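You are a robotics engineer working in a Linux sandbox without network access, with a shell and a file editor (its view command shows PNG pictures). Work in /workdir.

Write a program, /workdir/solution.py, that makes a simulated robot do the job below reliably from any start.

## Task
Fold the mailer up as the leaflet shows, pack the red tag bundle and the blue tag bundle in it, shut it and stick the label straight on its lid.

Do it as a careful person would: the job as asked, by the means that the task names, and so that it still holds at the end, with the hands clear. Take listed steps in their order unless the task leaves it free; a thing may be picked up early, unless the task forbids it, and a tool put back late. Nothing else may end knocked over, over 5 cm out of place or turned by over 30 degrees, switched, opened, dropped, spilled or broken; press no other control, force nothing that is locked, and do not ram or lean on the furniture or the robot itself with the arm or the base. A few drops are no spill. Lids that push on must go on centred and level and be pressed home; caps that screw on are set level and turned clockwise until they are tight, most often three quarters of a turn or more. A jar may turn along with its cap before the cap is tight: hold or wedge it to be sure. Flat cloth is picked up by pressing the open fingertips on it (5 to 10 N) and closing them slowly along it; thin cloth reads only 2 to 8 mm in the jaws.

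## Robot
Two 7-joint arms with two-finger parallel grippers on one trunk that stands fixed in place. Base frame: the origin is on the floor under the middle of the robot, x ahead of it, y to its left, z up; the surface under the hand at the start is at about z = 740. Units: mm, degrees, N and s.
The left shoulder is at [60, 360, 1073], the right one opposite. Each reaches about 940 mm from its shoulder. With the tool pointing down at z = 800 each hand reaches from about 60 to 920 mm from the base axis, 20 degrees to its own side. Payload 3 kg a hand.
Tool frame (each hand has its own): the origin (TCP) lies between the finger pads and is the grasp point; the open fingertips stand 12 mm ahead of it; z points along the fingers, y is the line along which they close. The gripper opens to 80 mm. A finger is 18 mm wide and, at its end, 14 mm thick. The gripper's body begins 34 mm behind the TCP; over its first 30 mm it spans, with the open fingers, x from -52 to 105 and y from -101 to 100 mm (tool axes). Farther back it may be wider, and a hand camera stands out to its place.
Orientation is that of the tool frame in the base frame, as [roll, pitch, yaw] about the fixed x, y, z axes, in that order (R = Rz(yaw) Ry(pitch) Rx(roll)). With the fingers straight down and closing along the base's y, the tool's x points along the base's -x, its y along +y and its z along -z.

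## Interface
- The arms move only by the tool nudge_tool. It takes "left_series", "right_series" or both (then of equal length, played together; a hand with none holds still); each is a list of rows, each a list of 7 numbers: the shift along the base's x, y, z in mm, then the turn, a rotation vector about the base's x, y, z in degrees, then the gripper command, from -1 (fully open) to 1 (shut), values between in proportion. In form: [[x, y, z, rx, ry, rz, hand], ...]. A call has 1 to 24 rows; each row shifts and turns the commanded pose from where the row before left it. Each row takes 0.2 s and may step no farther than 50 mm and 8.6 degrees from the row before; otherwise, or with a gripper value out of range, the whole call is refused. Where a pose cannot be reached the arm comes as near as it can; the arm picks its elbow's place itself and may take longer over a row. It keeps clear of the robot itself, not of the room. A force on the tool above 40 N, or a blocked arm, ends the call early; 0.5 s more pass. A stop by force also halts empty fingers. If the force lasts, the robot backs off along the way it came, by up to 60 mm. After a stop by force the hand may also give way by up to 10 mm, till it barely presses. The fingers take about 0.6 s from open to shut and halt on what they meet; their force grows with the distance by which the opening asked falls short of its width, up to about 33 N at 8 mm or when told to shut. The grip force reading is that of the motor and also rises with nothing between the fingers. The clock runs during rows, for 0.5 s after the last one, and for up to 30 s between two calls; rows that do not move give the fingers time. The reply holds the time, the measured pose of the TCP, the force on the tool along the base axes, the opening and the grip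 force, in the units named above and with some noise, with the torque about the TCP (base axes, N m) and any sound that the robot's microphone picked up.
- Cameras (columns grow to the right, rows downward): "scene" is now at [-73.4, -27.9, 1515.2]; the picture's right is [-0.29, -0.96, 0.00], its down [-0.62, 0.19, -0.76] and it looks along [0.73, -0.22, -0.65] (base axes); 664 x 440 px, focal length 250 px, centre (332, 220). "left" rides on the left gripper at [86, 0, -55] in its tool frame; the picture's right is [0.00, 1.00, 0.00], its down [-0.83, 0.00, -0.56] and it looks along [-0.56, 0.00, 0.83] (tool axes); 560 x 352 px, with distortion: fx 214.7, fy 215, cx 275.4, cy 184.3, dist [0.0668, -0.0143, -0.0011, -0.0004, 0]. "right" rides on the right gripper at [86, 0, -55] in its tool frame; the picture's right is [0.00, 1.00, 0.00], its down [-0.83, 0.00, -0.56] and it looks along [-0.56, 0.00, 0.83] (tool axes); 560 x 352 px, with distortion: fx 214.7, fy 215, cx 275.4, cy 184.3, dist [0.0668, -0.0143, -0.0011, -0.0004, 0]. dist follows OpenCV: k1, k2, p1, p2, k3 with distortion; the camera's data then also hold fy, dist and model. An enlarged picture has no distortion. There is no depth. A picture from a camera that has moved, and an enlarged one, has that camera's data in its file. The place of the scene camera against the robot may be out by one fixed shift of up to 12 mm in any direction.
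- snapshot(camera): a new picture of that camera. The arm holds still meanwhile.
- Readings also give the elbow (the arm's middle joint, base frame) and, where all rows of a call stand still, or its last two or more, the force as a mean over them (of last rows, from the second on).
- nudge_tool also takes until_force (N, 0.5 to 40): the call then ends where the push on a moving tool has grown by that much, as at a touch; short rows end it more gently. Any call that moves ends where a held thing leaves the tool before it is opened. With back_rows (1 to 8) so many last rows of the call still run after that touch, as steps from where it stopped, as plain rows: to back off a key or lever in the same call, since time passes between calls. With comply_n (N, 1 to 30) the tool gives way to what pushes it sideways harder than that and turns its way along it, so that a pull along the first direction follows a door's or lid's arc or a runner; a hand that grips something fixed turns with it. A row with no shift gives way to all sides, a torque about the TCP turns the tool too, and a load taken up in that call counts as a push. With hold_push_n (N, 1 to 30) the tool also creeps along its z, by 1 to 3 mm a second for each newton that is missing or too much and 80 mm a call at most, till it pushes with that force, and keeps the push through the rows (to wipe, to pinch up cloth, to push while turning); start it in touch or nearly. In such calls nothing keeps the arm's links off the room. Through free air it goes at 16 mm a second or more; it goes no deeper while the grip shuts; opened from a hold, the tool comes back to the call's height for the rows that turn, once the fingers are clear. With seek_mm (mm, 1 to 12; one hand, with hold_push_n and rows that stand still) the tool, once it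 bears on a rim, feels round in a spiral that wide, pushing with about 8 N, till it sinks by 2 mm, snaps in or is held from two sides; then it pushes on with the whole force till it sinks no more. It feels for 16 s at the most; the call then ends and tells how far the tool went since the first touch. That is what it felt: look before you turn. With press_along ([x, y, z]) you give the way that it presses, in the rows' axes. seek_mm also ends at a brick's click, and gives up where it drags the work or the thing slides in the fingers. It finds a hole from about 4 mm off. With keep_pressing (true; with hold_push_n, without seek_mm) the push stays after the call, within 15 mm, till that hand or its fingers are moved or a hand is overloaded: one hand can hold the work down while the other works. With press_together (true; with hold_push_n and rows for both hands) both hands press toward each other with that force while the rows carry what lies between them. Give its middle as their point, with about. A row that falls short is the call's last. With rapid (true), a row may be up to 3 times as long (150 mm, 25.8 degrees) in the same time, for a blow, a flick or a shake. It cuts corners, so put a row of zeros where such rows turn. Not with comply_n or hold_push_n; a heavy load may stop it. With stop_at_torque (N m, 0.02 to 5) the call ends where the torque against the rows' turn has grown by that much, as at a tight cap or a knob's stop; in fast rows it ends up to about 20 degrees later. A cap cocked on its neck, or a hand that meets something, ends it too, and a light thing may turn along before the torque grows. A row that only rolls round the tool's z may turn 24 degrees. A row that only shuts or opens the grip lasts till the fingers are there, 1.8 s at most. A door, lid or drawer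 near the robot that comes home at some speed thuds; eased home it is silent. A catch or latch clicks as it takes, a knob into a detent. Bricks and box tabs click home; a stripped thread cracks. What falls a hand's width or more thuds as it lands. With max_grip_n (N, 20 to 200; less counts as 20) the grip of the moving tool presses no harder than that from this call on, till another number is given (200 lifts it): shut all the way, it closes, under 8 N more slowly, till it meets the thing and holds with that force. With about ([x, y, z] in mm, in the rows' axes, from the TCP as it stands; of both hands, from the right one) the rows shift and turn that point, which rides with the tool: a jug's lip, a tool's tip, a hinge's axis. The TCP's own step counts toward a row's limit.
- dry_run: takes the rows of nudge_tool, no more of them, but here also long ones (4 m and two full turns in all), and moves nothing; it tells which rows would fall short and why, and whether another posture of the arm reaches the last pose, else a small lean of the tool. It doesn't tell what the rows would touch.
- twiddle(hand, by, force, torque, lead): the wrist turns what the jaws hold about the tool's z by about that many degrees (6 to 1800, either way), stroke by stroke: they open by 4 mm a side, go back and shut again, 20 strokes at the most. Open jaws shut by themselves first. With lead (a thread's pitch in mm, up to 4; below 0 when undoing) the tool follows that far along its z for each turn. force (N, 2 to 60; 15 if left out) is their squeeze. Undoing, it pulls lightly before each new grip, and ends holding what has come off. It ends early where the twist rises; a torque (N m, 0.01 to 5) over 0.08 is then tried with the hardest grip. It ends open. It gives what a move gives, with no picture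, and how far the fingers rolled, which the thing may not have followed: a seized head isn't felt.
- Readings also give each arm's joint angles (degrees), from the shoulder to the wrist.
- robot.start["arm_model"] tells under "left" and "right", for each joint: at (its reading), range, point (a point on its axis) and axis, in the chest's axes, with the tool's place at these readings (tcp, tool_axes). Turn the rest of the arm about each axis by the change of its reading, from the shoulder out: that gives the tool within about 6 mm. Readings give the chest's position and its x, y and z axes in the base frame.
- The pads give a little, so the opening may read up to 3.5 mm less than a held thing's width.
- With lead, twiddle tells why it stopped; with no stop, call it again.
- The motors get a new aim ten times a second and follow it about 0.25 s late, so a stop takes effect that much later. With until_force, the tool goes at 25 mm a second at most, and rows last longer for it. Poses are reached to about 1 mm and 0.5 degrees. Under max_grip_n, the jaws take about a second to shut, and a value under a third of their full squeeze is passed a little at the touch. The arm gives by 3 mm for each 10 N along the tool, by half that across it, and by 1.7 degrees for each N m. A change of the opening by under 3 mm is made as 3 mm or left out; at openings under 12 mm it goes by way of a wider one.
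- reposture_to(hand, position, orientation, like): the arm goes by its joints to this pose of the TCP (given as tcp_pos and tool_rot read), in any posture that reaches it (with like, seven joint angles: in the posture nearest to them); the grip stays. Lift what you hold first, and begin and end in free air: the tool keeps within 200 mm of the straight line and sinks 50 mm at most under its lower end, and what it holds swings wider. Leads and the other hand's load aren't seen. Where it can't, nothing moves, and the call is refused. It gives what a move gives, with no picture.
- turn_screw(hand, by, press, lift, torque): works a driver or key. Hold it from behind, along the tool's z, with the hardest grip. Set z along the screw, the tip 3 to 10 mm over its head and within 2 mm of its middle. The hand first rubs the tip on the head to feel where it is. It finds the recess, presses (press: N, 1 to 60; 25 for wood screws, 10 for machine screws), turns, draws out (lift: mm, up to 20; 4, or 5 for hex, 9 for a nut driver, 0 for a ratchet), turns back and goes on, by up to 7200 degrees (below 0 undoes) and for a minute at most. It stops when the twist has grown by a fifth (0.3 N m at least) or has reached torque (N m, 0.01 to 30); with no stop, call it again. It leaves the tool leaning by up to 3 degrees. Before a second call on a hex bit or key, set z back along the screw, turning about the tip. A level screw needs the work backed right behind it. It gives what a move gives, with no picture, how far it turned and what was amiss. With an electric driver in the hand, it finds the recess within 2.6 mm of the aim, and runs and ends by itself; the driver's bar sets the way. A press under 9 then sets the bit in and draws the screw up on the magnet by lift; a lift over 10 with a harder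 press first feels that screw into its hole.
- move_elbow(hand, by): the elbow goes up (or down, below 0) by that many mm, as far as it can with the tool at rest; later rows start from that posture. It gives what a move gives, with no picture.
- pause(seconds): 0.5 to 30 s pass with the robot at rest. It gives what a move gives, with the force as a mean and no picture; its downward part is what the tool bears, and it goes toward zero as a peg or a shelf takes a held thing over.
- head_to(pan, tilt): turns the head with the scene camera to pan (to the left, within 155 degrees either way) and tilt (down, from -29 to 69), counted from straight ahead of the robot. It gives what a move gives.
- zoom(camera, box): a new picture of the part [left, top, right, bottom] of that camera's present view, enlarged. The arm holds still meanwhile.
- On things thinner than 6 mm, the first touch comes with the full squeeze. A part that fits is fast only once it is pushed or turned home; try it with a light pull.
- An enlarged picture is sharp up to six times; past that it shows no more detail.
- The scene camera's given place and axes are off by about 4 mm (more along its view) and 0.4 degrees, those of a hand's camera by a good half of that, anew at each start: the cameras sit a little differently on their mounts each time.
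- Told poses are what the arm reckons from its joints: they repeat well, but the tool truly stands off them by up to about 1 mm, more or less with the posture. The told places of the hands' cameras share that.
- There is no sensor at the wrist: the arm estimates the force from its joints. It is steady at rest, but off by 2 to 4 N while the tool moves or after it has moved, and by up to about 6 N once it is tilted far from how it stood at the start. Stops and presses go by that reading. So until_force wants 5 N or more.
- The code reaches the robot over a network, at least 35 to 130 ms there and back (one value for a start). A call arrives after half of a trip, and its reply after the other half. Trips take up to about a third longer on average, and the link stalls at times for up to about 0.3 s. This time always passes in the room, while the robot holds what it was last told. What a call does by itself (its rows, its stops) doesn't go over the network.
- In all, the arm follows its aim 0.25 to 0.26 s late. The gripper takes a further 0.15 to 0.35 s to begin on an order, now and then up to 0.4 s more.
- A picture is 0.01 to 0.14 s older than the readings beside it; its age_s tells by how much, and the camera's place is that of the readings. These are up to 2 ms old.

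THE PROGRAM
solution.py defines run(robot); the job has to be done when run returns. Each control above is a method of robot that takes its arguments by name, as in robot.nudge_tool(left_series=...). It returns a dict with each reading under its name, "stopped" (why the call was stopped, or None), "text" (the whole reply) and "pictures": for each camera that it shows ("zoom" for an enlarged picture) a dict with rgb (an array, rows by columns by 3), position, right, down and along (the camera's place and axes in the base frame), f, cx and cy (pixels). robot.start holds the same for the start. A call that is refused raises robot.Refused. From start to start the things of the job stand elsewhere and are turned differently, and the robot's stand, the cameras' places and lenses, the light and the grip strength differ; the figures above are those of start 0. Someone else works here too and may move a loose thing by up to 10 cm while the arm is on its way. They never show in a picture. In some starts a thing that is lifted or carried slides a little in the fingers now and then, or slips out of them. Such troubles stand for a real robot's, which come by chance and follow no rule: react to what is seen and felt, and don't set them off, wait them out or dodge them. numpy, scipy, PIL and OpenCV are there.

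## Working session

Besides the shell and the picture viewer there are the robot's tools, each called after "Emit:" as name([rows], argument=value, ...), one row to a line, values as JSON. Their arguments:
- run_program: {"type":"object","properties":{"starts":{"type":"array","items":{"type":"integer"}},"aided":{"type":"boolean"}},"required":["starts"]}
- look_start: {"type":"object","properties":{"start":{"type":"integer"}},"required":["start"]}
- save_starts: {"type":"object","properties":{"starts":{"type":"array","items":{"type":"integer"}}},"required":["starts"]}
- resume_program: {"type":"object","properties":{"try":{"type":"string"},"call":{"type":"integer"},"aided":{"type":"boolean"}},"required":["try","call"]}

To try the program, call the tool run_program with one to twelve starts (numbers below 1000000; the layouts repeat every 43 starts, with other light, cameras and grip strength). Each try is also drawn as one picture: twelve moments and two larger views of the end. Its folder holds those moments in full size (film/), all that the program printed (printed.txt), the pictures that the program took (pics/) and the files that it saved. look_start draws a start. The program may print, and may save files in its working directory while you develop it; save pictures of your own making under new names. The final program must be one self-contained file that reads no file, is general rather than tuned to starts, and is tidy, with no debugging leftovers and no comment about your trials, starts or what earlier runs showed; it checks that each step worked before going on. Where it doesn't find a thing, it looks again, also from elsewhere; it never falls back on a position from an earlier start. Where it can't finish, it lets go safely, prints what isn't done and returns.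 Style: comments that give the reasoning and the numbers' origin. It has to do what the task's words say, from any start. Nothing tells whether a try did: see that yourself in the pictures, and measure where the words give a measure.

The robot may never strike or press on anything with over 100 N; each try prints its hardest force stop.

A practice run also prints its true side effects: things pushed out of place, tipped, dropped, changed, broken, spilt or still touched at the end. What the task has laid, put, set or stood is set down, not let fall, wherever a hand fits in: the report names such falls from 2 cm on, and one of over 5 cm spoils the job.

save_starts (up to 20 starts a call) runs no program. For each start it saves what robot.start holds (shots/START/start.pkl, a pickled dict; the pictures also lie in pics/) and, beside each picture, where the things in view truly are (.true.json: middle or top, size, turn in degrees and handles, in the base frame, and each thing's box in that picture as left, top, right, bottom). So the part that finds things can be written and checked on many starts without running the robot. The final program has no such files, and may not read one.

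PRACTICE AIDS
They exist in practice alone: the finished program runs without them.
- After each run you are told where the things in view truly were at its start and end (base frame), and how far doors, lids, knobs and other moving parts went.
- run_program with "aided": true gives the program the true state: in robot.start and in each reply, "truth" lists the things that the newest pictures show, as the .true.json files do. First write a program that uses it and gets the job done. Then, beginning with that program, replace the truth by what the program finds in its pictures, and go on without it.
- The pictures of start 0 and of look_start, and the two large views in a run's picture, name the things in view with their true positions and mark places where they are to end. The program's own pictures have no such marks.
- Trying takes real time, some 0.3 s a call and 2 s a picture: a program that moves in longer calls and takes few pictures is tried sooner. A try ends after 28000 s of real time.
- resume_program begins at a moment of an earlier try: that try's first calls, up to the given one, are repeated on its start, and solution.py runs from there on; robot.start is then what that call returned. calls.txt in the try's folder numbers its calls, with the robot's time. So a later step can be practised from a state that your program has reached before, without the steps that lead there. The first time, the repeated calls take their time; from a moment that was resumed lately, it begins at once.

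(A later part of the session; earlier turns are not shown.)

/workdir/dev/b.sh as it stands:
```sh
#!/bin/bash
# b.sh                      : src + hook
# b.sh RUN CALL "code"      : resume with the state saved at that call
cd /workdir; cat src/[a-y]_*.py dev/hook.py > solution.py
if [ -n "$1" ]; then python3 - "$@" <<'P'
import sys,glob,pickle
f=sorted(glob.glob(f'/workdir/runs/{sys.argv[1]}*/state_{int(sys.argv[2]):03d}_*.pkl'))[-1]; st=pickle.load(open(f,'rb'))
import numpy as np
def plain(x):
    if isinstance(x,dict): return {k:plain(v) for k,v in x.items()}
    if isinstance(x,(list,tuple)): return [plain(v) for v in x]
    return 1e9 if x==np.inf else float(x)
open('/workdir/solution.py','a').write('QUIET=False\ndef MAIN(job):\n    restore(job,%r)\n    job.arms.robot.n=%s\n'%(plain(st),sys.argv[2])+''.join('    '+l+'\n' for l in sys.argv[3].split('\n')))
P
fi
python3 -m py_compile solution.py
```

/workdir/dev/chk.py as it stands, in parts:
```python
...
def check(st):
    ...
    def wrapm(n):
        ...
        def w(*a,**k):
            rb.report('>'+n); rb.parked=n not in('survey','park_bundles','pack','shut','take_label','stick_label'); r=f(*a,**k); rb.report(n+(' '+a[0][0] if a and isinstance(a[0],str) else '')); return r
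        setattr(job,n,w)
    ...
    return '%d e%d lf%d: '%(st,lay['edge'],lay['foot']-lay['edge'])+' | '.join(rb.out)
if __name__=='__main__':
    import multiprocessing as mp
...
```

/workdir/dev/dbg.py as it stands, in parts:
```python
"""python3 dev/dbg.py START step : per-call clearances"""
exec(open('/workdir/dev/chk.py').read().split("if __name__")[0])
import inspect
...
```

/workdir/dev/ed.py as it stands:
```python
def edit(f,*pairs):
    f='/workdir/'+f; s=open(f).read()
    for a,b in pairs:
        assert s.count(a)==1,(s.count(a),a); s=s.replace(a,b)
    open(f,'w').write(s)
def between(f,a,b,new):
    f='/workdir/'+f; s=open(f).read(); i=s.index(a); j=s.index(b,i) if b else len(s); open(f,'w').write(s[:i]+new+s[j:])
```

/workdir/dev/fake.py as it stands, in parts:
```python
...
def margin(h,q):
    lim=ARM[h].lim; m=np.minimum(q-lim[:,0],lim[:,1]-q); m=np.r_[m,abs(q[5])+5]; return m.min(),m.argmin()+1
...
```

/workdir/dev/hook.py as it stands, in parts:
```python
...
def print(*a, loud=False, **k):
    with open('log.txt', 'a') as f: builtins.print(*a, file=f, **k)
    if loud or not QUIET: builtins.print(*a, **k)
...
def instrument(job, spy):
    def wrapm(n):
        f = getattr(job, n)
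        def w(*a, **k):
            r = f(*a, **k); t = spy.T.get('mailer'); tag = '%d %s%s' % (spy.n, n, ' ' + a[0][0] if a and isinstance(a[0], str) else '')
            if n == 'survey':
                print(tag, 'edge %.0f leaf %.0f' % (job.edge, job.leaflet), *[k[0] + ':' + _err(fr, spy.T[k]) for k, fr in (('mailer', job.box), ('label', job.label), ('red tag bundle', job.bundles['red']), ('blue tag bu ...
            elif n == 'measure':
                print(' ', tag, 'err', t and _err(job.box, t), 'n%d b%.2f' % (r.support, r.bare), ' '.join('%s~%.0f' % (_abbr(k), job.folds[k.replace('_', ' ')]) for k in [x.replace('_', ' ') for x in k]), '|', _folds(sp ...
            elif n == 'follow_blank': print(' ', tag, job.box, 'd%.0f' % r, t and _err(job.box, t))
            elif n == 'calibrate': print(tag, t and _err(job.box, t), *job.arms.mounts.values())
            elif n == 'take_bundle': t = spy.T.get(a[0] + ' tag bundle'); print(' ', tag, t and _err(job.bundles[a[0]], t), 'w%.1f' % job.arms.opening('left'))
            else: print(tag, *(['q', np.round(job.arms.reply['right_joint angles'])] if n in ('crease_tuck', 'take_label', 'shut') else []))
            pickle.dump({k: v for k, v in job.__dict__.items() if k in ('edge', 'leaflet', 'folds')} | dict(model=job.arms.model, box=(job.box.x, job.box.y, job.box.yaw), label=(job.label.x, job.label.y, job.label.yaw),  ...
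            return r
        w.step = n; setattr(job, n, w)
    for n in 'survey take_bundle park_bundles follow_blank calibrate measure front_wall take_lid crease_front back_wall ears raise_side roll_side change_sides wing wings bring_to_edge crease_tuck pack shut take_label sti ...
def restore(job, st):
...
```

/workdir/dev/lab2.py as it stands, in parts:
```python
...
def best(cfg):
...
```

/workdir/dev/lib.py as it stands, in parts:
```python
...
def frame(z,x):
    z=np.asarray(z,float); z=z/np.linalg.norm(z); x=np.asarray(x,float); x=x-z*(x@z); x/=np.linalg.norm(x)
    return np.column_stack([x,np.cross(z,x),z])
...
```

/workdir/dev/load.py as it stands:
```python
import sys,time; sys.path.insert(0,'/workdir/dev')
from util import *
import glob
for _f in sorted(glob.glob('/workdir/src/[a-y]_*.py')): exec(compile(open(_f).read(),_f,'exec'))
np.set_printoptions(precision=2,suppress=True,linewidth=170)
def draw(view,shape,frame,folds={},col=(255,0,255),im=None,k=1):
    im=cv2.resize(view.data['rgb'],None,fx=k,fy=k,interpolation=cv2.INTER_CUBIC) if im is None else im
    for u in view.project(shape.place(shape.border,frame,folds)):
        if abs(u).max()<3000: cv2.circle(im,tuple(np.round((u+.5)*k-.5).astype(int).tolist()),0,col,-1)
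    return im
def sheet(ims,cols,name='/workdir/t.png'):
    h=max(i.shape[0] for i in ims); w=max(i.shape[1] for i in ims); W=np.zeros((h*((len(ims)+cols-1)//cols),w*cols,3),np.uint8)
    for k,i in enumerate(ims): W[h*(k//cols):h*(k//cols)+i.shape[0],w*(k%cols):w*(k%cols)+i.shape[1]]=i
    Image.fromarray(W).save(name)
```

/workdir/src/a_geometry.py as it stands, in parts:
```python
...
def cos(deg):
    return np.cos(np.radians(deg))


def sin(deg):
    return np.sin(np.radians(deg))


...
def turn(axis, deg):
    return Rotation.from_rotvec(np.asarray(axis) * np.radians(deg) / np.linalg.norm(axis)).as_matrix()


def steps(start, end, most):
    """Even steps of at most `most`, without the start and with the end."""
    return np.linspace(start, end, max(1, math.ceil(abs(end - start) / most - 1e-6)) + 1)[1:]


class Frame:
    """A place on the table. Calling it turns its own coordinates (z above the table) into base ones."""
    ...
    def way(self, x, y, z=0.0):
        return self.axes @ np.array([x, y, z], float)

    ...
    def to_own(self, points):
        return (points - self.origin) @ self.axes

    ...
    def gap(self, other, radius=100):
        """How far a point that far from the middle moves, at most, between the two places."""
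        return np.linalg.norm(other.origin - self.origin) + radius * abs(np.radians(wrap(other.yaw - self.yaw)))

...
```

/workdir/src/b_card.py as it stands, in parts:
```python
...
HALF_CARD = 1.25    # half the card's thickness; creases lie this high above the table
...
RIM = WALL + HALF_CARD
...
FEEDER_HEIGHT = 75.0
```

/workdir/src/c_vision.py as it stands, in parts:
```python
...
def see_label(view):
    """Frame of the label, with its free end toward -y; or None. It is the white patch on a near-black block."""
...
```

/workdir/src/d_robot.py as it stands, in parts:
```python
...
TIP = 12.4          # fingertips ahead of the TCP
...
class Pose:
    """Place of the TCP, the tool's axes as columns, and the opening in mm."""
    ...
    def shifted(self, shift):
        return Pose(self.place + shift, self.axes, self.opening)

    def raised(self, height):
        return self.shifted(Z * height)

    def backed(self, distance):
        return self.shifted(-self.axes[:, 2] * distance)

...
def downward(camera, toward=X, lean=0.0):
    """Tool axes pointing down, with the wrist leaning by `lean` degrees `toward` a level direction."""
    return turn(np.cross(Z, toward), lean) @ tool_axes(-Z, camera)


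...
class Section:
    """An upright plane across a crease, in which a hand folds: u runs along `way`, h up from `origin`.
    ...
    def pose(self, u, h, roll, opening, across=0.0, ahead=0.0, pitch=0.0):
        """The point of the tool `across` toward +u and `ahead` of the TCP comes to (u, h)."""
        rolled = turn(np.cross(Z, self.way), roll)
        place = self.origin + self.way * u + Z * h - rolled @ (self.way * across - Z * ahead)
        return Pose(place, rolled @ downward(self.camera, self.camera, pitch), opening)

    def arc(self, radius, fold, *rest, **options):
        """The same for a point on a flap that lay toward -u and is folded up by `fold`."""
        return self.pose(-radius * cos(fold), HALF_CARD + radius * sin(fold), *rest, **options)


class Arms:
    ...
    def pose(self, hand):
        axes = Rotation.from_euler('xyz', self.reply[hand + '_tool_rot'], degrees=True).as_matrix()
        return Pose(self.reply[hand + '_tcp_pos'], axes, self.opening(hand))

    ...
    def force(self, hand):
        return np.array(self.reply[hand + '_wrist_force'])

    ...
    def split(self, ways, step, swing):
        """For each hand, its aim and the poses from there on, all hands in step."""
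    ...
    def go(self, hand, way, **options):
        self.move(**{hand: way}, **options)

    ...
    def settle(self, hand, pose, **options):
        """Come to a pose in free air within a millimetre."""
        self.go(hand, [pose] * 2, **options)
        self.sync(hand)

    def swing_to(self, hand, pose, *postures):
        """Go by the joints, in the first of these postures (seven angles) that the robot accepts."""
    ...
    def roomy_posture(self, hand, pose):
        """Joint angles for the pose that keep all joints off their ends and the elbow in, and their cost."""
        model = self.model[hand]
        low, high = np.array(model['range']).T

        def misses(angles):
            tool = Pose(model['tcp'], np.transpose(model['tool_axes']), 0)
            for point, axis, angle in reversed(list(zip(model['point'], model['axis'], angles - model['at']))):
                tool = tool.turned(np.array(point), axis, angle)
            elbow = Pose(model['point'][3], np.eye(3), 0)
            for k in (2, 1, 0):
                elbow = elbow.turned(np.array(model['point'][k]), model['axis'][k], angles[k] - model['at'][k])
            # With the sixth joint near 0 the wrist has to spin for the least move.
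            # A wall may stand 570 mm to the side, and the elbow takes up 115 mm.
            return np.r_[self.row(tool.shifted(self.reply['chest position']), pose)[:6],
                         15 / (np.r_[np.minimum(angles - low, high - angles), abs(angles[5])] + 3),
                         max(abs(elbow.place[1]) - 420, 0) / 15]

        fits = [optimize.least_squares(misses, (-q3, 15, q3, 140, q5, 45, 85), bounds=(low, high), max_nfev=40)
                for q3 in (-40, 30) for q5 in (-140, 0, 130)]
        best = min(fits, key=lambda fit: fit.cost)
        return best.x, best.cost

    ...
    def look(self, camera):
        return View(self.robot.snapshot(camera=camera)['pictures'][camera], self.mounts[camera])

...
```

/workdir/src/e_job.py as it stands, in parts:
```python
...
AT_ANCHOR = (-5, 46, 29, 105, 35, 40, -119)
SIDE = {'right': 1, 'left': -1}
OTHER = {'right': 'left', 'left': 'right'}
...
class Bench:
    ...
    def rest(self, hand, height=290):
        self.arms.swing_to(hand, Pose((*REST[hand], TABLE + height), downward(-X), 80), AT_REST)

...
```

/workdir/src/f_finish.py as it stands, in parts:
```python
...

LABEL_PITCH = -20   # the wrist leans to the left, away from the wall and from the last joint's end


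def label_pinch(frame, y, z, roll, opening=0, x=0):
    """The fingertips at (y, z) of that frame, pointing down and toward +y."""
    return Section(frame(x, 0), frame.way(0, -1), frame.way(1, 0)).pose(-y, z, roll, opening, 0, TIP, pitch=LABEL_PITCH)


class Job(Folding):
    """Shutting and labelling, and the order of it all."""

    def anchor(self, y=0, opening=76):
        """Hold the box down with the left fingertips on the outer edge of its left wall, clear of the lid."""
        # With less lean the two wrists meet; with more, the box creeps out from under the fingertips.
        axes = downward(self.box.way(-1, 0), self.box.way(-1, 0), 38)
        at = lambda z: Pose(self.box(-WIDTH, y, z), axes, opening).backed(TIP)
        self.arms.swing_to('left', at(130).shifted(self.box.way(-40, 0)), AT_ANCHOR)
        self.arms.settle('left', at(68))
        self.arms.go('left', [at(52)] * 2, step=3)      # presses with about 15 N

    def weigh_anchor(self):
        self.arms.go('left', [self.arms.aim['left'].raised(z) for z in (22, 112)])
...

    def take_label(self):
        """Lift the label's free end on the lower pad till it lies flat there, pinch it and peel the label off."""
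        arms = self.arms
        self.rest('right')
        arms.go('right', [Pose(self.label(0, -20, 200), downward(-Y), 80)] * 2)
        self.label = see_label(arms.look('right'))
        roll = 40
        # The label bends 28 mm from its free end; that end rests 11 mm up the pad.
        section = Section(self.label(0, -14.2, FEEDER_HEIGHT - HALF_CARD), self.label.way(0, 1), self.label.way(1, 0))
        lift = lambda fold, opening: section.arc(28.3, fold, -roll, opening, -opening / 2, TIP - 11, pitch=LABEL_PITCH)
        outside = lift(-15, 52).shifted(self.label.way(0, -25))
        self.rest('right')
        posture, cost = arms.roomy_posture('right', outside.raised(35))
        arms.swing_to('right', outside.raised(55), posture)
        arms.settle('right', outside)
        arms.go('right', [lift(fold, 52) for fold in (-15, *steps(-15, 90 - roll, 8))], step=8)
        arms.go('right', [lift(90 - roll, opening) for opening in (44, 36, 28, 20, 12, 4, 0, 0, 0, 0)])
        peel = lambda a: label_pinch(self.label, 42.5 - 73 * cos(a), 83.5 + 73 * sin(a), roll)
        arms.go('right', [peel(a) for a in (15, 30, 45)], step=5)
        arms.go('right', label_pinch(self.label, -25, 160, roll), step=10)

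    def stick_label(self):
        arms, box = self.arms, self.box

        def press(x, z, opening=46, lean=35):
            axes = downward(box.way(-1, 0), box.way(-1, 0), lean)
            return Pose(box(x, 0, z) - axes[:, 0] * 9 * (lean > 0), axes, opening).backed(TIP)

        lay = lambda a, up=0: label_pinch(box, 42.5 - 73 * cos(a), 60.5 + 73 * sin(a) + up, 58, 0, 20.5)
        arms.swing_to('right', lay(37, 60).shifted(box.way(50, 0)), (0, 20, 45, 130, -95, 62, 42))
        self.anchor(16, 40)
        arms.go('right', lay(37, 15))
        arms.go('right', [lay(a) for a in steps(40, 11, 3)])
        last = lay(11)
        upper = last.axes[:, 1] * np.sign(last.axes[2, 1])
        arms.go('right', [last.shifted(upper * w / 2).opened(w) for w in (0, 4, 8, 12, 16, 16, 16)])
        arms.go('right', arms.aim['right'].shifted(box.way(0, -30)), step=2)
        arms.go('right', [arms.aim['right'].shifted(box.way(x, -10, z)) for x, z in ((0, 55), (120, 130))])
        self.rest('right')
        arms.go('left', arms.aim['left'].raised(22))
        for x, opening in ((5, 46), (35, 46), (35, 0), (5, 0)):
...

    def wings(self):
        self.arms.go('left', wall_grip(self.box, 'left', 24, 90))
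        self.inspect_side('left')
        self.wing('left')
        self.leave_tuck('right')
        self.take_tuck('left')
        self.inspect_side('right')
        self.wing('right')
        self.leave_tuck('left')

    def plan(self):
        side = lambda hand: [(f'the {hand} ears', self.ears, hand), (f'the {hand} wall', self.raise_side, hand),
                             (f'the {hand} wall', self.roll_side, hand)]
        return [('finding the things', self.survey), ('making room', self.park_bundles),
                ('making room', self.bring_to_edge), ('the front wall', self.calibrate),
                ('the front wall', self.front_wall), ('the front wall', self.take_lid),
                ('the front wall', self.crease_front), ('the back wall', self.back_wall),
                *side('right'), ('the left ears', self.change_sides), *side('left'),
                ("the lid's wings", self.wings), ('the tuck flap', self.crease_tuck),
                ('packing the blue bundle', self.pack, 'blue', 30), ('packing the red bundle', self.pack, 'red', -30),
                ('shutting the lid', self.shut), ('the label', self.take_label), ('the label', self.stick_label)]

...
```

```bash
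cd /workdir; cat dev/sim.py dev/fake.py | head -150
```

```text
import sys
for f in('lib','fake','card','s2','s3','s4','s5'):
    try: exec(open(f'/workdir/dev/{f}.py').read())
    except FileNotFoundError: pass
for xe in map(int,sys.argv[1].split(',')):
    print('== xe',xe); b=Bot(Fake()); b.move(left=(np.array([500,330,900]),hand(90,90,15)),right=(np.array([500,-130,900]),hand(270,270,15))); b.r.reset()
    places(b,xe); M=Fr([min(xe-35,380)+111,94],-90); exec(sys.argv[2])
"""Kinematic stand-in for the robot and clearance models, for offline design."""
import sys; sys.path.insert(0,'/workdir/dev')
from util import start
import numpy as np, math
from scipy.spatial.transform import Rotation as Rot
exec(open('/workdir/dev/kin.py').read())
ST=start(9); ARM={h:Arm(ST['arm_model'][h]) for h in('left','right')}
def spheres(h,q,w):
    p,R,P,A=ARM[h].fk(q); x,y,z=R.T; out=[]
    def seg(a,b,r,name):
        n=max(2,int(np.linalg.norm(b-a)/22)+1)
        out.extend((*(a+(b-a)*t),r,name) for t in np.linspace(0,1,n))
    seg(P[1]-[0,0,333],P[1],75,0); seg(P[1],P[2],68,1); seg(P[3]-A[3]*55,P[3]+A[3]*55,60,2); seg(P[4]-A[4]*384*np.sign(A[4]@(P[4]-P[3])),P[4],62,3)
    seg(P[4]-A[5]*50,P[4]+A[5]*50,52,4); seg(p-z*245,p-z*135,52,5)
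    seg(p-z*68-y*72,p-z*68+y*72,38,6); seg(p-z*66-x*25,p-z*66+x*88,27,7)
    for s in(1,-1): seg(p+z*3+s*y*(w/2+7),p-z*30+s*y*(w/2+12),11,8)
    return np.array(out)
PART='base upper elbow fore wrist flange hand cam finger'.split()
def gap(ql,wl,qr,wr):
    a,b=spheres('left',ql,wl),spheres('right',qr,wr)
    d=np.linalg.norm(a[:,None,:3]-b[None,:,:3],axis=2)-a[:,3,None]-b[None,:,3]; i,j=np.unravel_index(d.argmin(),d.shape)
    return d.min(),PART[int(a[i,4])]+'/'+PART[int(b[j,4])]
def margin(h,q):
    lim=ARM[h].lim; m=np.minimum(q-lim[:,0],lim[:,1]-q); m=np.r_[m,abs(q[5])+5]; return m.min(),m.argmin()+1
import os; VERB=os.environ.get('V')
class Refused(Exception): pass
class Fake:
    Refused=Refused
    def __init__(s,q=None):
        s.q={h:np.array(q[h] if q else ST[h+'_joint angles'],float) for h in ARM}; s.w={h:80. for h in ARM}; s.reset()
        s.start=dict(s.reply(),arm_model=ST['arm_model'],pictures={})
    def reset(s): s.log=dict(gap=(999,''),left=(999,0),right=(999,0),err=0,low=999,wall=999)
    def watch(s):
        L=s.log; L['gap']=min(L['gap'],gap(s.q['left'],s.w['left'],s.q['right'],s.w['right']))
        for h in ARM:
            L[h]=min(L[h],margin(h,s.q[h])); c=spheres(h,s.q[h],s.w[h]); L['wall']=min(L['wall'],(c[:,1]-c[:,3]).min()+570); c=c[(c[:,4]>0)&(c[:,4]<6)]; L['low']=min(L['low'],(c[:,2]-c[:,3]).min()-740)
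    def report(s,tag):
        L=s.log; print('%-10s gap %4.0f %-13s L %3.0f@%d R %3.0f@%d low %3.0f wall %3.0f e%.0f'%(tag,*L['gap'],*L['left'],*L['right'],L['low'],L['wall'],L['err']),*[str(s.q[h].round().astype(int).tolist()).replace(' ','') for h in ARM if VERB]) if VERB or L['gap'][0]<60 or min(L['left'][0],L['right'][0])<20 or L['wall']<20 or L['err']>1 or L['low']<15 else 0; s.reset()
    def reply(s):
        r=dict(stopped=None,text='time_s',truth=[])
        for h in ARM:
            p,R,P,_=ARM[h].fk(s.q[h]); r.update({h+'_tcp_pos':p,h+'_tool_rot':Rot.from_matrix(R).as_euler('xyz',degrees=True),h+'_wrist_force':np.zeros(3),h+'_torque':np.zeros(3),h+'_gripper_width':max(s.w[h],2.8),h+'_gripper_force':0,h+'_joint angles':s.q[h].copy(),h+'_elbow':P[3]})
        return r
    def nudge_tool(s,left_series=None,right_series=None,**kw):
        rows={h:v for h,v in(('left',left_series),('right',right_series)) if v}; cur={h:ARM[h].fk(s.q[h])[:2] for h in rows}
        for k in range(len(next(iter(rows.values())))):
            for h,v in rows.items():
                r=np.array(v[k]); cur[h]=(cur[h][0]+r[:3],Rot.from_rotvec(np.radians(r[3:6])).as_matrix()@cur[h][1]); s.w[h]=40*(1-r[6])
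                if abs(r[:6]).max()>0: s.q[h],e=ARM[h].ik(s.q[h],*cur[h]); s.log['err']=max(s.log['err'],e)
            s.watch()
        return s.reply()
    def reposture_to(s,hand,position,orientation,like=None):
        q0=s.q[hand]; like=np.array(like if like is not None else q0,float)
        q,e=ARM[hand].ik(like,np.array(position),Rot.from_euler('xyz',orientation,degrees=True).as_matrix(),pull=like,n=150); s.log['err']=max(s.log['err'],e)
        for t in np.linspace(0,1,8): s.q[hand]=q0+(q-q0)*t; s.watch()
        return s.reply()
    def pause(s,**k): return s.reply()
    def head_to(s,**k): return s.reply()
```

```bash
cd /workdir; cat > /tmp/scan.py <<'E'
exec(open('/workdir/dev/chk.py').read().split("if __name__")[0])
def tips(box,x,y,z,opening,pitch,roll,cam=1):
    axes = turn(box.way(0,-1),roll) @ downward(box.way(0,cam), box.way(0,1), pitch)
    return Pose(box(x,y,z),axes,opening).backed(TIP)
import itertools
def one(cfg):
    pitch,roll,cam=cfg; o=[]
    for bx,by in((590,-50),(480,-50),(590,20),(480,20)):
        box=Frame(bx,by,-108); p=label_pinch(box,42.5-73*cos(11),60.5+73*sin(11),58,0,20.5); p=p.shifted(box.way(0,4,7))
        like=np.array((0,20,45,130,-95,62,42),float); qr,e=ARM['right'].ik(like,p.place,p.axes,pull=like,n=100)
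        t=tips(box,20.5,30,59,14,pitch,roll,cam); B=None
        for q3 in(-20,30):
          for q5 in(-60,0,60):
            for q7 in(-170,-90,0,70):
              like=np.array((-5,46,q3,105,q5,60,q7),float); ql,e=ARM['left'].ik(like,t.place,t.axes,pull=like,n=60)
              if e>1: continue
              g=gap(ql,14,qr,16); m=margin('left',ql); sc=min(g[0]/2,m[0])
              if B is None or sc>B[0]: B=(sc,g,m,ql)
        o.append('-' if B is None else 'g%.0f %s m%.0f@%d %s'%(*B[1],*B[2],str(B[3].round().astype(int).tolist()).replace(' ','')))
    return '%s '%(cfg,)+' | '.join(o)
import multiprocessing as mp
with mp.Pool(2) as p:
    for o in p.imap(one,[(p_,r,c) for c in(1,) for p_ in(12,20,28) for r in(0,15,30)]): print(o)
E
time OMP_NUM_THREADS=1 python3 /tmp/scan.py
```

```text
(12, 0, 1) g17 fore/wrist m27@2 [3,72,58,70,-51,77,-139] | g23 cam/hand m48@2 [6,51,44,98,-33,58,-135] | g23 cam/hand m31@2 [-9,68,60,84,-53,74,-139] | g23 cam/hand m55@2 [-3,44,45,110,-33,53,-139]
(12, 15, 1) g21 cam/hand m35@2 [1,64,48,78,-29,62,-153] | g21 cam/hand m49@8 [5,46,39,105,-13,44,-154] | g21 cam/hand m40@2 [-9,59,48,90,-28,58,-156] | g21 cam/hand m46@8 [-4,41,40,115,-12,41,-159]
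(12, 30, 1) g27 cam/hand m37@2 [0,62,43,82,-8,54,-170] | g27 cam/hand m43@2 [-11,56,52,108,-15,39,-161] | g27 cam/hand m35@7 [-10,57,44,92,-8,52,-174] | g27 cam/hand m44@8 [-21,53,54,117,-16,39,-164]
(20, 0, 1) g19 fore/wrist m23@2 [9,76,57,55,-46,89,-145] | g33 cam/hand m51@2 [20,48,28,91,-13,64,-148] | g32 cam/hand m28@2 [-5,71,60,73,-49,84,-143] | g33 cam/hand m57@7 [13,40,27,104,-13,59,-152]
(20, 15, 1) g31 cam/hand m30@2 [5,69,47,65,-26,75,-156] | g31 cam/hand m50@2 [7,49,37,97,-8,56,-157] | g31 cam/hand m42@7 [6,55,31,80,-8,67,-167] | g31 cam/hand m46@7 [0,43,38,108,-7,53,-163]
(20, 30, 1) g37 cam/hand m33@2 [5,66,39,70,-4,67,-172] | g37 cam/hand m43@7 [-6,56,48,101,-7,50,-166] | g37 cam/hand m32@7 [-4,60,40,82,-4,65,-177] | g37 cam/hand m38@7 [-15,52,50,110,-8,50,-171]
(28, 0, 1) - | g43 cam/finger m50@2 [35,49,9,82,4,75,-158] | g33 fore/wrist m23@2 [2,76,58,59,-45,95,-148] | g43 cam/finger m47@7 [29,42,9,95,3,70,-162]
(28, 15, 1) g37 fore/wrist m18@2 [11,81,55,44,-32,93,-158] | g42 cam/hand m46@2 [10,53,35,88,-5,68,-160] | g42 cam/hand m31@2 [0,68,47,66,-23,84,-161] | g42 cam/hand m44@7 [3,47,35,100,-4,64,-165]
(28, 30, 1) g44 finger/finger m29@2 [16,70,26,53,8,84,-177] | g44 finger/finger m39@7 [0,58,44,92,-2,63,-170] | g44 finger/finger m28@7 [6,62,29,69,5,79,-181] | g44 finger/finger m35@7 [-9,52,44,102,-2,61,-174]
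real	0m6.891s
user	0m9.370s
sys	0m0.270s
```

```bash
cd /workdir; python3 - <<'E'
s=open('/tmp/scan.py').read()
s=s.replace("axes = turn(box.way(0,-1),roll) @ downward(box.way(0,cam), box.way(0,1), pitch)","d=box.way(-sin(roll),cos(roll)); axes = downward(d,d,pitch)")
s=s.replace("return Pose(box(x,y,z),axes,opening).backed(TIP)","return Pose(box(x,y,z)-9*axes[:,0],axes,opening).backed(TIP)").replace("20.5,30,59,14","20.5,34,59,0")
s=s.replace("for p_ in(12,20,28) for r in(0,15,30)","for p_ in(30,38,46) for r in(20,35,50,65)").replace("(590,20),(480,20)","(590,20)")
open('/tmp/scan.py','w').write(s)
E
time OMP_NUM_THREADS=1 python3 /tmp/scan.py
```

```text
(30, 20, 1) g30 fore/wrist m18@2 [12,81,58,43,-38,95,-131] | g38 finger/finger m49@2 [17,50,29,88,-2,69,-137] | g38 finger/finger m33@2 [4,66,42,67,-21,84,-137]
(30, 35, 1) g26 hand/hand m29@2 [9,70,44,59,-18,80,-122] | g26 hand/hand m51@2 [13,48,30,94,3,60,-127] | g26 hand/hand m43@2 [10,56,25,75,0,73,-134]
(30, 50, 1) g9 hand/hand m39@2 [14,60,27,71,3,67,-118] | g9 hand/hand m54@2 [11,45,31,101,8,51,-118] | g9 hand/hand m46@2 [7,53,26,83,5,63,-124]
(30, 65, 1) g-10 hand/hand m37@2 [1,62,43,81,-10,55,-99] | g-10 hand/hand m45@8 [9,43,33,107,13,40,-108] | g-10 hand/hand m50@2 [5,49,27,91,10,53,-115]
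(38, 20, 1) - | g39 finger/finger m43@2 [16,56,29,79,1,79,-138] | g39 finger/finger m25@2 [8,74,43,51,-19,97,-139]
(38, 35, 1) g36 finger/finger m20@2 [12,79,47,43,-16,92,-124] | g36 finger/finger m47@2 [12,52,31,88,6,68,-129] | g36 finger/finger m37@2 [10,62,27,65,3,83,-135]
(38, 50, 1) g20 hand/hand m28@2 [3,71,46,64,-10,74,-113] | g20 hand/hand m50@2 [7,49,34,97,12,56,-121] | g20 hand/hand m42@2 [5,57,28,77,9,71,-126]
(38, 65, 1) g1 hand/hand m40@2 [8,59,32,78,12,59,-112] | g1 hand/hand m48@8 [3,46,37,106,17,43,-114] | g1 hand/hand m46@2 [1,53,30,88,14,58,-118]
(46, 20, 1) - | g41 finger/finger m37@2 [17,62,29,69,3,89,-139] | -
(46, 35, 1) - | g38 finger/finger m42@2 [11,57,32,82,9,76,-131] | g38 finger/finger m23@2 [3,76,46,51,-12,96,-128]
(46, 50, 1) g31 hand/hand m22@2 [4,77,49,55,-8,82,-115] | g31 hand/hand m46@2 [5,53,36,93,15,62,-124] | g31 hand/hand m36@2 [4,63,30,70,11,79,-127]
(46, 65, 1) g11 hand/hand m36@2 [5,63,35,74,15,64,-115] | g11 hand/hand m49@2 [-1,50,40,104,20,47,-118] | g11 hand/hand m42@2 [-2,57,33,84,17,63,-121]
real	0m5.798s
user	0m8.861s
sys	0m0.109s
```

```bash
cd /workdir; cat > /tmp/t.py <<'E'
def lab(tag):
    a=job.arms; a.look('right'); t=a.robot.fresh.get('label'); p=a.pose('right')
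    print('  L',tag,job.box.to_own(p.place),'F',a.force('right')@job.box.axes,t and (job.box.to_own(np.array(t['centre'])),round(t['yaw']-job.box.yaw,1),t.get('tilt'),t['foot_top_z']))
    Image.fromarray(a.look('right').data['rgb']).save('p_%s.png'%tag)
arms,box=job.arms,job.box
lay = lambda a, roll, up=0: label_pinch(box, 42.5 - 73 * cos(a), 59.5 + 73 * sin(a) + up, roll, 0, 20.5)
arms.swing_to('right', lay(37, 58, 60).shifted(box.way(50, 0)), (0, 20, 45, 130, -95, 62, 42))
job.anchor(16,40)
arms.go('right', lay(37,58, 15)); lab('a0')
arms.go('right', [lay(a,58) for a in steps(40, 20, 3)]); lab('a1')
sec=Section(box(20.5,-14.1,59.5-HALF_CARD),box.way(0,1),box.way(1,0))
flat=lambda roll,dz,w=0: sec.arc(28.3,90-roll,-roll,w,-w/2,TIP-11,pitch=LABEL_PITCH).raised(dz)
arms.go('right',[flat(52,9),flat(46,5),flat(40,2),flat(40,2)],step=3); lab('a2')
arms.go('right',[flat(40,0)]*2); lab('a3')
arms.go('right',[flat(40,-2)]*2); lab('a4')
arms.go('right',[flat(40,0)]+[flat(40,0,w) for w in (4,8,12,16,16,16)]); lab('a5')
for k in range(5):
    arms.go('right', arms.aim['right'].shifted(box.way(0, -6,.3)), step=2); lab('b%d'%k)
arms.go('right', [arms.aim['right'].shifted(box.way(x, -10, z)) for x, z in ((0, 55), (60, 130))]); lab('c')
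E
dev/b.sh 110_start1 284 "$(cat /tmp/t.py)"
```

```text
(no output)
```

Emit:
resume_program(try="runs/110_start1", call=284, aided=true)

```text
start 1: the program ran to its end; ended at 647 s after 40 calls; force stops 0; side effects: order box left side is still touched; order box left roll is still touched; picture: runs/118_start1/film.png
truly, at the start (base frame, mm): mailer middle [617.0, -200.0, 741.0], turned -105.0 degrees; red tag bundle middle [562.0, 92.0, 748.0], turned 98.0 degrees; mailer inside top [621.0, -201.0, 743.0], turned -105.0 degrees; blue tag bundle middle [708.0, 180.0, 748.0], turned -44.0 degrees; label middle [648.0, -492.0, 815.0], turned -115.0 degrees; mailer right front ear middle [511.0, -284.0, 741.0], turned to -0.0 degrees (shut 90.0, open 0.0); mailer right wall top middle [579.0, -344.0, 741.0], turned to 0.0 degrees (shut 90.0, open 0.0); mailer right outer wall middle [587.0, -313.0, 741.0], turned to -0.0 degrees (shut 90.0, open 0.0); mailer right inner wall middle [571.0, -374.0, 741.0], turned to 0.0 degrees (shut 90.0, open 0.0); mailer right back ear middle [667.0, -326.0, 741.0], turned to 0.0 degrees (shut 90.0, open 0.0); mailer front wall middle [538.0, -179.0, 741.0], turned to 0.0 degrees (shut 90.0, open 0.0); mailer back wall middle [697.0, -221.0, 741.0], turned to -0.0 degrees (shut 90.0, open 0.0); label feeder middle [685.0, -510.0, 777.0], turned -115.0 degrees; mailer right lid wing middle [750.0, -337.0, 741.0], turned to 0.0 degrees (shut 90.0, open 0.0); mailer left front ear middle [567.0, -74.0, 741.0], turned to -0.0 degrees (shut 90.0, open 0.0); mailer lid middle [775.0, -242.0, 741.0], turned to -0.0 degrees (shut 90.0, open 0.0)
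truly, at the end (base frame, mm): label middle [586.0, -74.0, 799.0], turned -109.0 degrees; mailer left wall top middle [621.0, 27.0, 798.0], turned to 90.5 degrees (shut 90.0, open 0.0); mailer left lid wing middle [619.0, 20.0, 776.0], turned to 88.9 degrees (shut 90.0, open 0.0); mailer left outer wall middle [622.0, 30.0, 770.0], turned to 89.5 degrees (shut 90.0, open 0.0); mailer lid middle [594.0, -54.0, 797.0], turned to 90.9 degrees (shut 90.0, open 0.0); mailer back wall middle [644.0, -71.0, 770.0], turned to 90.8 degrees (shut 90.0, open 0.0); mailer tuck flap middle [545.0, -37.0, 770.0], turned to 88.6 degrees (shut 90.0, open 0.0); mailer front wall middle [542.0, -36.0, 770.0], turned to 89.6 degrees (shut 90.0, open 0.0); mailer right wall top middle [565.0, -134.0, 799.0], turned to 88.9 degrees (shut 90.0, open 0.0); mailer right lid wing middle [568.0, -127.0, 776.0], turned to 88.9 degrees (shut 90.0, open 0.0); mailer right outer wall middle [564.0, -137.0, 770.0], turned to 89.5 degrees (shut 90.0, open 0.0); head plate middle [640.0, 347.0, 758.0], turned 0.0 degrees; plate rest middle [640.0, 386.0, 746.0], turned -90.0 degrees; mailer leaflet middle [992.0, -160.0, 873.0], turned -81.0 degrees; stripper plate middle [640.0, 425.0, 756.0], turned 0.0 degrees
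truly, parts that move: mailer right front ear turns from 90 (shut) to 0 (open) degrees: -0 at the start, -0 to 89.5 on the way, 89.5 at the end; mailer right wall top turns from 90 (shut) to 0 (open) degrees: 0 at the start, 0 to 88.9 on the way, 88.9 at the end; mailer right outer wall turns from 90 (shut) to 0 (open) degrees: -0 at the start, -0 to 89.5 on the way, 89.5 at the end; mailer right inner wall turns from 90 (shut) to 0 (open) degrees: 0 at the start, 0 to 90.4 on the way, 90.4 at the end; mailer right back ear turns from 90 (shut) to 0 (open) degrees: 0 at the start, 0 to 0 on the way, 0 at the end; mailer front wall turns from 90 (shut) to 0 (open) degrees: 0 at the start, 0 to 89.6 on the way, 89.6 at the end; mailer back wall turns from 90 (shut) to 0 (open) degrees: -0 at the start, -0 to 90.8 on the way, 90.8 at the end; mailer right lid wing turns from 90 (shut) to 0 (open) degrees: 0 at the start, 0 to 88.9 on the way, 88.9 at the end
  L a0 [ 21.2 -26.8 124.3] F [ 1.7 -0.5 -1. ] (array([20.7,  9.1, 99. ]), -0.6, 38, [813.0, 864.0])
  L a1 [ 21.  -36.9  90.3] F [1.7 0.3 1.5] (array([20.1,  4.6, 75. ]), -0.6, 20, [800.0, 830.0])
  L a2 [ 21.2 -34.   83.9] F [-0.8 -1.1  2.2] (array([19.7,  5.6, 71. ]), -0.6, 6, [798.0, 823.0])
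  L a3 [ 21.3 -34.2  81.9] F [-1.7  0.1  2.1] (array([19.7,  5.6, 70. ]), -0.6, 2, [798.0, 821.0])
  L a4 [ 21.3 -33.8  80. ] F [-0.4 -0.   3.6] (array([19.7,  5.6, 69. ]), -0.6, 2, [798.0, 820.0])
  L a5 [ 21.7 -27.2  86.8] F [-1.  -0.8  1.3] (array([20.4,  3.7, 72. ]), -0.6, 21, [799.0, 826.0])
  L b0 [ 21.  -33.   87.5] F [-0.1 -0.3  1.9] (array([19.7,  2.4, 70. ]), -0.6, 17, [799.0, 822.0])
  L b1 [ 20.6 -38.7  87.8] F [0.2 0.3 2.1] (array([20.1,  1.5, 68. ]), -0.6, 13, [799.0, 817.0])
  L b2 [ 21.  -44.4  88.2] F [-0.1  0.2  1.4] (array([20.4,  0.5, 59. ]), -0.6, 2, [797.0, 800.0])
  L b3 [ 20.9 -51.2  88.5] F [-0.7 -0.2  1.6] (array([20.4,  0.5, 59. ]), -0.6, 2, [797.0, 800.0])
  L b4 [ 20.6 -57.3  89. ] F [0.5 0.6 0.9] (array([20.4,  0.5, 59. ]), -0.6, 2, [797.0, 800.0])
  L c [ 80.4 -66.7 218.6] F [-0.4  0.1 -1.5] (array([20.4,  0.5, 59. ]), -0.6, 2, [797.0, 800.0])
```

```bash
cd /workdir; cat > /tmp/e.py <<'E'
exec(open('/workdir/dev/ed.py').read())
between('src/f_finish.py','LABEL_PITCH = -20','class Job','''LABEL_PITCH = -20   # the wrist leans to the left, away from the wall and from the last joint's end
LABEL_X = 20.5      # the leaflet shows the label this far right of the lid's middle
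LID_TOP = RIM + HALF_CARD


def label_end(frame, z, fold, roll, opening=0):
    """The lower pad under the free end of a label that lies at height z and is bent up by `fold`.

    The label bends 28 mm from that end, which rests 11 mm up the pad.
    """
    section = Section(frame(0, -14.2, z - HALF_CARD), frame.way(0, 1), frame.way(1, 0))
    return section.arc(28.3, fold, -roll, opening, -opening / 2, TIP - 11, pitch=LABEL_PITCH)


def label_slope(frame, z, slope, roll):
    """The same pinch on a label that touches only with its far edge and rises from there by `slope`."""
    section = Section(frame(0, 42.5, z - HALF_CARD), frame.way(0, 1), frame.way(1, 0))
    return section.arc(85, slope, -roll, 0, 0, TIP - 11, pitch=LABEL_PITCH)


''')
between('src/f_finish.py','    def take_label','    def wings','''    def take_label(self):
        """Lift the label's free end on the lower pad till it lies flat there, pinch it and peel the label off."""
        arms, roll = self.arms, 40
        self.find_label()
        lift = lambda fold, opening: label_end(self.label, FEEDER_HEIGHT, fold, roll, opening)
        outside = lift(-15, 52).shifted(self.label.way(0, -25))
        self.rest('right')
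        arms.swing_to('right', outside.raised(55), arms.roomy_posture('right', outside.raised(35)))
        arms.settle('right', outside)
        arms.go('right', [lift(fold, 52) for fold in (-15, *steps(-15, 90 - roll, 8))], step=8)
        arms.go('right', [lift(90 - roll, opening) for opening in (44, 36, 28, 20, 12, 4, 0, 0, 0, 0)])
        arms.go('right', [label_slope(self.label, FEEDER_HEIGHT, slope, roll) for slope in (22, 35, 50)], step=5)
        arms.go('right', arms.aim['right'].shifted(self.label.way(0, -15, 25)), step=10)

    def find_label(self):
        self.rest('right')
        self.arms.go('right', [Pose(self.label(0, -20, 200), downward(-Y), 80)] * 2)
        self.label = see_label(self.arms.look('right'))

    def stick_label(self):
        """Touch the lid with the label's far edge, roll the label down on it and slide the pad out from under."""
        arms, box = self.arms, self.box
        goal = Frame(*box(LABEL_X, 0)[:2], box.yaw)
        # At a roll of 58 degrees the low side of the hand just clears the table.
        arms.swing_to('right', label_slope(goal, LID_TOP + 60, 37, 58).shifted(box.way(50, 0)), AT_LABEL)
        self.anchor(16, 40)
        arms.go('right', label_slope(goal, LID_TOP + 15, 37, 58))
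        arms.go('right', [label_slope(goal, LID_TOP, slope, 58) for slope in steps(40, 20, 3)])
        # Steeper, the pinched end presses the rest flat on the lid, so that it holds there better than on the pad.
        down = lambda roll, z, opening=0: label_end(goal, LID_TOP + z, 90 - roll, roll, opening)
        arms.go('right', [down(52, 9), down(46, 5), down(40, 2), *[down(40, -2.5)] * 4], step=3)
        arms.go('right', [down(40, 0, opening) for opening in (0, 4, 8, 12, 16, 16, 16)])
        arms.go('right', arms.aim['right'].shifted(box.way(0, -30, 1.5)), step=2)
        arms.go('right', [arms.aim['right'].shifted(box.way(x, -10, z)) for x, z in ((0, 55), (120, 130))])
        self.rest('right')

    def smooth_label(self):
        arms, box = self.arms, self.box
        press = lambda x, z, opening: Pose(box(x, 0, z + TIP), downward(box.way(-1, 0)), opening)
        arms.go('left', arms.aim['left'].raised(22))
        for x, opening in ((5, 46), (35, 46), (35, 0), (5, 0)):
            arms.settle('left', press(x, 70, opening))
            arms.go('left', [press(x, 56, opening)] * 3 + [press(x, 70, opening)], step=3)
        arms.go('left', [press(-60, 170, 80)] * 2)

''')
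edit('src/f_finish.py',("('the label', self.stick_label)]","('the label', self.stick_label),\n                ('the label', self.smooth_label)]"))
edit('src/e_job.py',("SIDE = {'right'","AT_LABEL = (0, 20, 45, 130, -95, 62, 42)\nSIDE = {'right'"))
edit('src/d_robot.py',("        best = min(fits, key=lambda fit: fit.cost)\n        return best.x, best.cost","        return min(fits, key=lambda fit: fit.cost).x"),("keep all joints off their ends and the elbow in, and their cost.","keep all joints off their ends and the elbow in."))
E
python3 /tmp/e.py; sed -i "s/take_label stick_label'/take_label stick_label smooth_label'/" dev/hook.py dev/chk.py; sed -i "s/'take_label','stick_label')/'take_label','stick_label','smooth_label')/" dev/chk.py
dev/b.sh 110_start1 274 "job.take_label(); job.stick_label(); job.smooth_label()
Image.fromarray(job.arms.look('left').data['rgb']).save('p_a.png')
t=job.arms.robot.T; print(t['label'], t['mailer'])"
```

```text
(no output)
```

Emit:
resume_program(try="runs/110_start1", call=274, aided=true)

```text
start 1: the program crashed; ended at 662 s after 32 calls; force stops 0; side effects: none; picture: runs/119_start1/film.png
truly, at the start (base frame, mm): mailer middle [617.0, -200.0, 741.0], turned -105.0 degrees; red tag bundle middle [562.0, 92.0, 748.0], turned 98.0 degrees; mailer inside top [621.0, -201.0, 743.0], turned -105.0 degrees; blue tag bundle middle [708.0, 180.0, 748.0], turned -44.0 degrees; label middle [648.0, -492.0, 815.0], turned -115.0 degrees; mailer right front ear middle [511.0, -284.0, 741.0], turned to -0.0 degrees (shut 90.0, open 0.0); mailer right wall top middle [579.0, -344.0, 741.0], turned to 0.0 degrees (shut 90.0, open 0.0); mailer right outer wall middle [587.0, -313.0, 741.0], turned to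 -0.0 degrees (shut 90.0, open 0.0); mailer right inner wall middle [571.0, -374.0, 741.0], turned to 0.0 degrees (shut 90.0, open 0.0); mailer right back ear middle [667.0, -326.0, 741.0], turned to 0.0 degrees (shut 90.0, open 0.0); mailer front wall middle [538.0, -179.0, 741.0], turned to 0.0 degrees (shut 90.0, open 0.0); mailer back wall middle [697.0, -221.0, 741.0], turned to -0.0 degrees (shut 90.0, open 0.0); label feeder middle [685.0, -510.0, 777.0], turned -115.0 degrees; mailer right lid wing middle [750.0, -337.0, 741.0], turned to 0.0 degrees (shut 90.0, open 0.0); mailer left front ear middle [567.0, -74.0, 741.0], turned to -0.0 degrees (shut 90.0, open 0.0); mailer lid middle [775.0, -242.0, 741.0], turned to -0.0 degrees (shut 90.0, open 0.0)
truly, at the end (base frame, mm): label middle [479.0, -362.0, 989.0], turned -141.0 degrees; mailer left wall top middle [622.0, 26.0, 798.0], turned to 90.5 degrees (shut 90.0, open 0.0); mailer lid middle [595.0, -55.0, 796.0], turned to 91.5 degrees (shut 90.0, open 0.0); mailer left lid wing middle [620.0, 18.0, 775.0], turned to 88.9 degrees (shut 90.0, open 0.0); mailer left inner wall middle [621.0, 22.0, 770.0], turned to 88.8 degrees (shut 90.0, open 0.0); mailer left outer wall middle [623.0, 29.0, 770.0], turned to 89.5 degrees (shut 90.0, open 0.0); mailer tuck flap middle [546.0, -38.0, 769.0], turned to 88.0 degrees (shut 90.0, open 0.0); mailer front wall middle [543.0, -37.0, 770.0], turned to 89.5 degrees (shut 90.0, open 0.0); mailer back wall middle [645.0, -72.0, 770.0], turned to 90.9 degrees (shut 90.0, open 0.0); mailer right wall top middle [566.0, -136.0, 799.0], turned to 88.9 degrees (shut 90.0, open 0.0); mailer right lid wing middle [570.0, -128.0, 775.0], turned to 88.9 degrees (shut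 90.0, open 0.0); mailer right inner wall middle [568.0, -132.0, 771.0], turned to 90.4 degrees (shut 90.0, open 0.0); mailer right outer wall middle [565.0, -139.0, 770.0], turned to 89.5 degrees (shut 90.0, open 0.0); label feeder middle [685.0, -510.0, 777.0], turned -115.0 degrees; head plate middle [640.0, 347.0, 758.0], turned 0.0 degrees; mailer leaflet middle [992.0, -160.0, 873.0], turned -81.0 degrees
truly, parts that move: mailer right front ear turns from 90 (shut) to 0 (open) degrees: -0 at the start, -0 to -0 on the way, -0 at the end; mailer right wall top turns from 90 (shut) to 0 (open) degrees: 0 at the start, 0 to 88.9 on the way, 88.9 at the end; mailer right outer wall turns from 90 (shut) to 0 (open) degrees: -0 at the start, -0 to 89.5 on the way, 89.5 at the end; mailer right inner wall turns from 90 (shut) to 0 (open) degrees: 0 at the start, 0 to 90.4 on the way, 90.4 at the end; mailer right back ear turns from 90 (shut) to 0 (open) degrees: 0 at the start, 0 to 0 on the way, 0 at the end; mailer front wall turns from 90 (shut) to 0 (open) degrees: 0 at the start, 0 to 89.6 on the way, 89.5 at the end; mailer back wall turns from 90 (shut) to 0 (open) degrees: -0 at the start, -0 to 90.9 on the way, 90.9 at the end; mailer right lid wing turns from 90 (shut) to 0 (open) degrees: 0 at the start, 0 to 88.9 on the way, 88.9 at the end
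284 take_label q [-26.  16.  17. 130. -92.  33.  12.]
295 stick_label
305 smooth_label
Traceback (most recent call last):
  File "solution.py", line 1436, in run
    try: MAIN(job)
         ~~~~^^^^^
  File "solution.py", line 1499, in MAIN
    t=job.arms.robot.T; print(t['label'], t['mailer'])
                                          ~^^^^^^^^^^
KeyError: 'mailer'
```

```bash
cd /workdir; cat >> dev/hook.py <<'E'
def lab(job, tag, save=True):
    a=job.arms; v=a.look('right'); t=a.robot.fresh.get('label'); p=a.pose('right')
    print('  L',tag,job.box.to_own(p.place),'F',a.force('right')@job.box.axes,'w%.1f'%a.opening('right'),*(t and (job.box.to_own(np.array(t['centre'])),round(t['yaw']-job.box.yaw,1),t.get('tilt'),t['foot_top_z']) or ()))
    if save: Image.fromarray(v.data['rgb']).save('p_%s.png'%tag)
def trace_label(job, first=0):
    f = job.arms.move; n = [0]
    def w(*a, **k):
        f(*a, **k); n[0] += 1
        if n[0] >= first: lab(job, 't%02d' % n[0])
    job.arms.move = w
E
grep -c . runs/119_start1/calls.txt; ls runs/119_start1/*.pkl
dev/b.sh 119_start1 284 "trace_label(job,3); job.stick_label()"
```

```text
306
runs/119_start1/state_284_take_label.pkl
runs/119_start1/state_295_stick_label.pkl
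runs/119_start1/state_305_smooth_label.pkl
```

Emit:
resume_program(try="runs/119_start1", call=284, aided=true)

```text
start 1: the program ran to its end; ended at 641 s after 17 calls; force stops 0; side effects: order box left side is still touched; order box left roll is still touched; picture: runs/120_start1/film.png
truly, at the start (base frame, mm): mailer middle [617.0, -200.0, 741.0], turned -105.0 degrees; red tag bundle middle [562.0, 92.0, 748.0], turned 98.0 degrees; mailer inside top [621.0, -201.0, 743.0], turned -105.0 degrees; blue tag bundle middle [708.0, 180.0, 748.0], turned -44.0 degrees; label middle [648.0, -492.0, 815.0], turned -115.0 degrees; mailer right front ear middle [511.0, -284.0, 741.0], turned to -0.0 degrees (shut 90.0, open 0.0); mailer right wall top middle [579.0, -344.0, 741.0], turned to 0.0 degrees (shut 90.0, open 0.0); mailer right outer wall middle [587.0, -313.0, 741.0], turned to -0.0 degrees (shut 90.0, open 0.0); mailer right inner wall middle [571.0, -374.0, 741.0], turned to 0.0 degrees (shut 90.0, open 0.0); mailer right back ear middle [667.0, -326.0, 741.0], turned to 0.0 degrees (shut 90.0, open 0.0); mailer front wall middle [538.0, -179.0, 741.0], turned to 0.0 degrees (shut 90.0, open 0.0); mailer back wall middle [697.0, -221.0, 741.0], turned to -0.0 degrees (shut 90.0, open 0.0); label feeder middle [685.0, -510.0, 777.0], turned -115.0 degrees; mailer right lid wing middle [750.0, -337.0, 741.0], turned to 0.0 degrees (shut 90.0, open 0.0); mailer left front ear middle [567.0, -74.0, 741.0], turned to -0.0 degrees (shut 90.0, open 0.0); mailer lid middle [775.0, -242.0, 741.0], turned to -0.0 degrees (shut 90.0, open 0.0)
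truly, at the end (base frame, mm): label middle [587.0, -73.0, 800.0], turned -109.0 degrees; mailer left wall top middle [621.0, 27.0, 798.0], turned to 90.5 degrees (shut 90.0, open 0.0); mailer left lid wing middle [619.0, 20.0, 777.0], turned to 88.9 degrees (shut 90.0, open 0.0); mailer left outer wall middle [622.0, 30.0, 770.0], turned to 89.6 degrees (shut 90.0, open 0.0); mailer left inner wall middle [620.0, 23.0, 770.0], turned to 88.8 degrees (shut 90.0, open 0.0); mailer lid middle [594.0, -54.0, 798.0], turned to 89.8 degrees (shut 90.0, open 0.0); mailer back wall middle [644.0, -71.0, 770.0], turned to 90.7 degrees (shut 90.0, open 0.0); mailer tuck flap middle [545.0, -37.0, 773.0], turned to 89.8 degrees (shut 90.0, open 0.0); mailer front wall middle [542.0, -36.0, 770.0], turned to 89.6 degrees (shut 90.0, open 0.0); mailer right lid wing middle [568.0, -127.0, 777.0], turned to 88.8 degrees (shut 90.0, open 0.0); mailer right wall top middle [566.0, -134.0, 799.0], turned to 88.9 degrees (shut 90.0, open 0.0); mailer right outer wall middle [565.0, -137.0, 770.0], turned to 89.5 degrees (shut 90.0, open 0.0); head plate middle [640.0, 347.0, 758.0], turned 0.0 degrees; plate rest middle [640.0, 386.0, 746.0], turned -90.0 degrees; label feeder middle [685.0, -510.0, 777.0], turned -115.0 degrees; mailer leaflet middle [992.0, -160.0, 873.0], turned -81.0 degrees
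truly, parts that move: mailer right front ear turns from 90 (shut) to 0 (open) degrees: -0 at the start, -0 to 89.5 on the way, 89.5 at the end; mailer right wall top turns from 90 (shut) to 0 (open) degrees: 0 at the start, 0 to 88.9 on the way, 88.9 at the end; mailer right outer wall turns from 90 (shut) to 0 (open) degrees: -0 at the start, -0 to 89.5 on the way, 89.5 at the end; mailer right inner wall turns from 90 (shut) to 0 (open) degrees: 0 at the start, 0 to 90.4 on the way, 90.4 at the end; mailer right back ear turns from 90 (shut) to 0 (open) degrees: 0 at the start, 0 to 0 on the way, 0 at the end; mailer front wall turns from 90 (shut) to 0 (open) degrees: 0 at the start, 0 to 89.6 on the way, 89.6 at the end; mailer back wall turns from 90 (shut) to 0 (open) degrees: -0 at the start, -0 to 90.8 on the way, 90.7 at the end; mailer right lid wing turns from 90 (shut) to 0 (open) degrees: 0 at the start, 0 to 88.9 on the way, 88.8 at the end
  L t03 [ 20.9 -26.8 126.5] F [ 1.4 -0.7  0.1] w0.4 [ 19.4   9.7 101. ] -0.6 36 [816.0, 866.0]
  L t04 [ 20.6 -39.4  90.1] F [0.7 0.1 1.8] w0.4 [18.8  2.1 75. ] -0.6 19 [800.0, 830.0]
  L t05 [ 20.9 -33.9  80.2] F [-0.9  1.3  3.1] w0.4 [19.7  5.6 68. ] -0.6 2 [797.0, 820.0]
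  L t06 [ 20.5 -27.2  87.4] F [-0.1 -0.   0.1] w16.3 [19.1  4.3 73. ] -0.6 20 [800.0, 826.0]
  L t07 [ 20.3 -57.7  89.7] F [-0.9  1.3  3. ] w16.3 [19.1  1.2 60. ] -0.6 1 [799.0, 800.0]
  L t08 [141.7 -66.9 219.8] F [-0.3  0.8  0.4] w16.3 [19.1  1.2 60. ] -0.6 1 [799.0, 800.0]
301 stick_label
```

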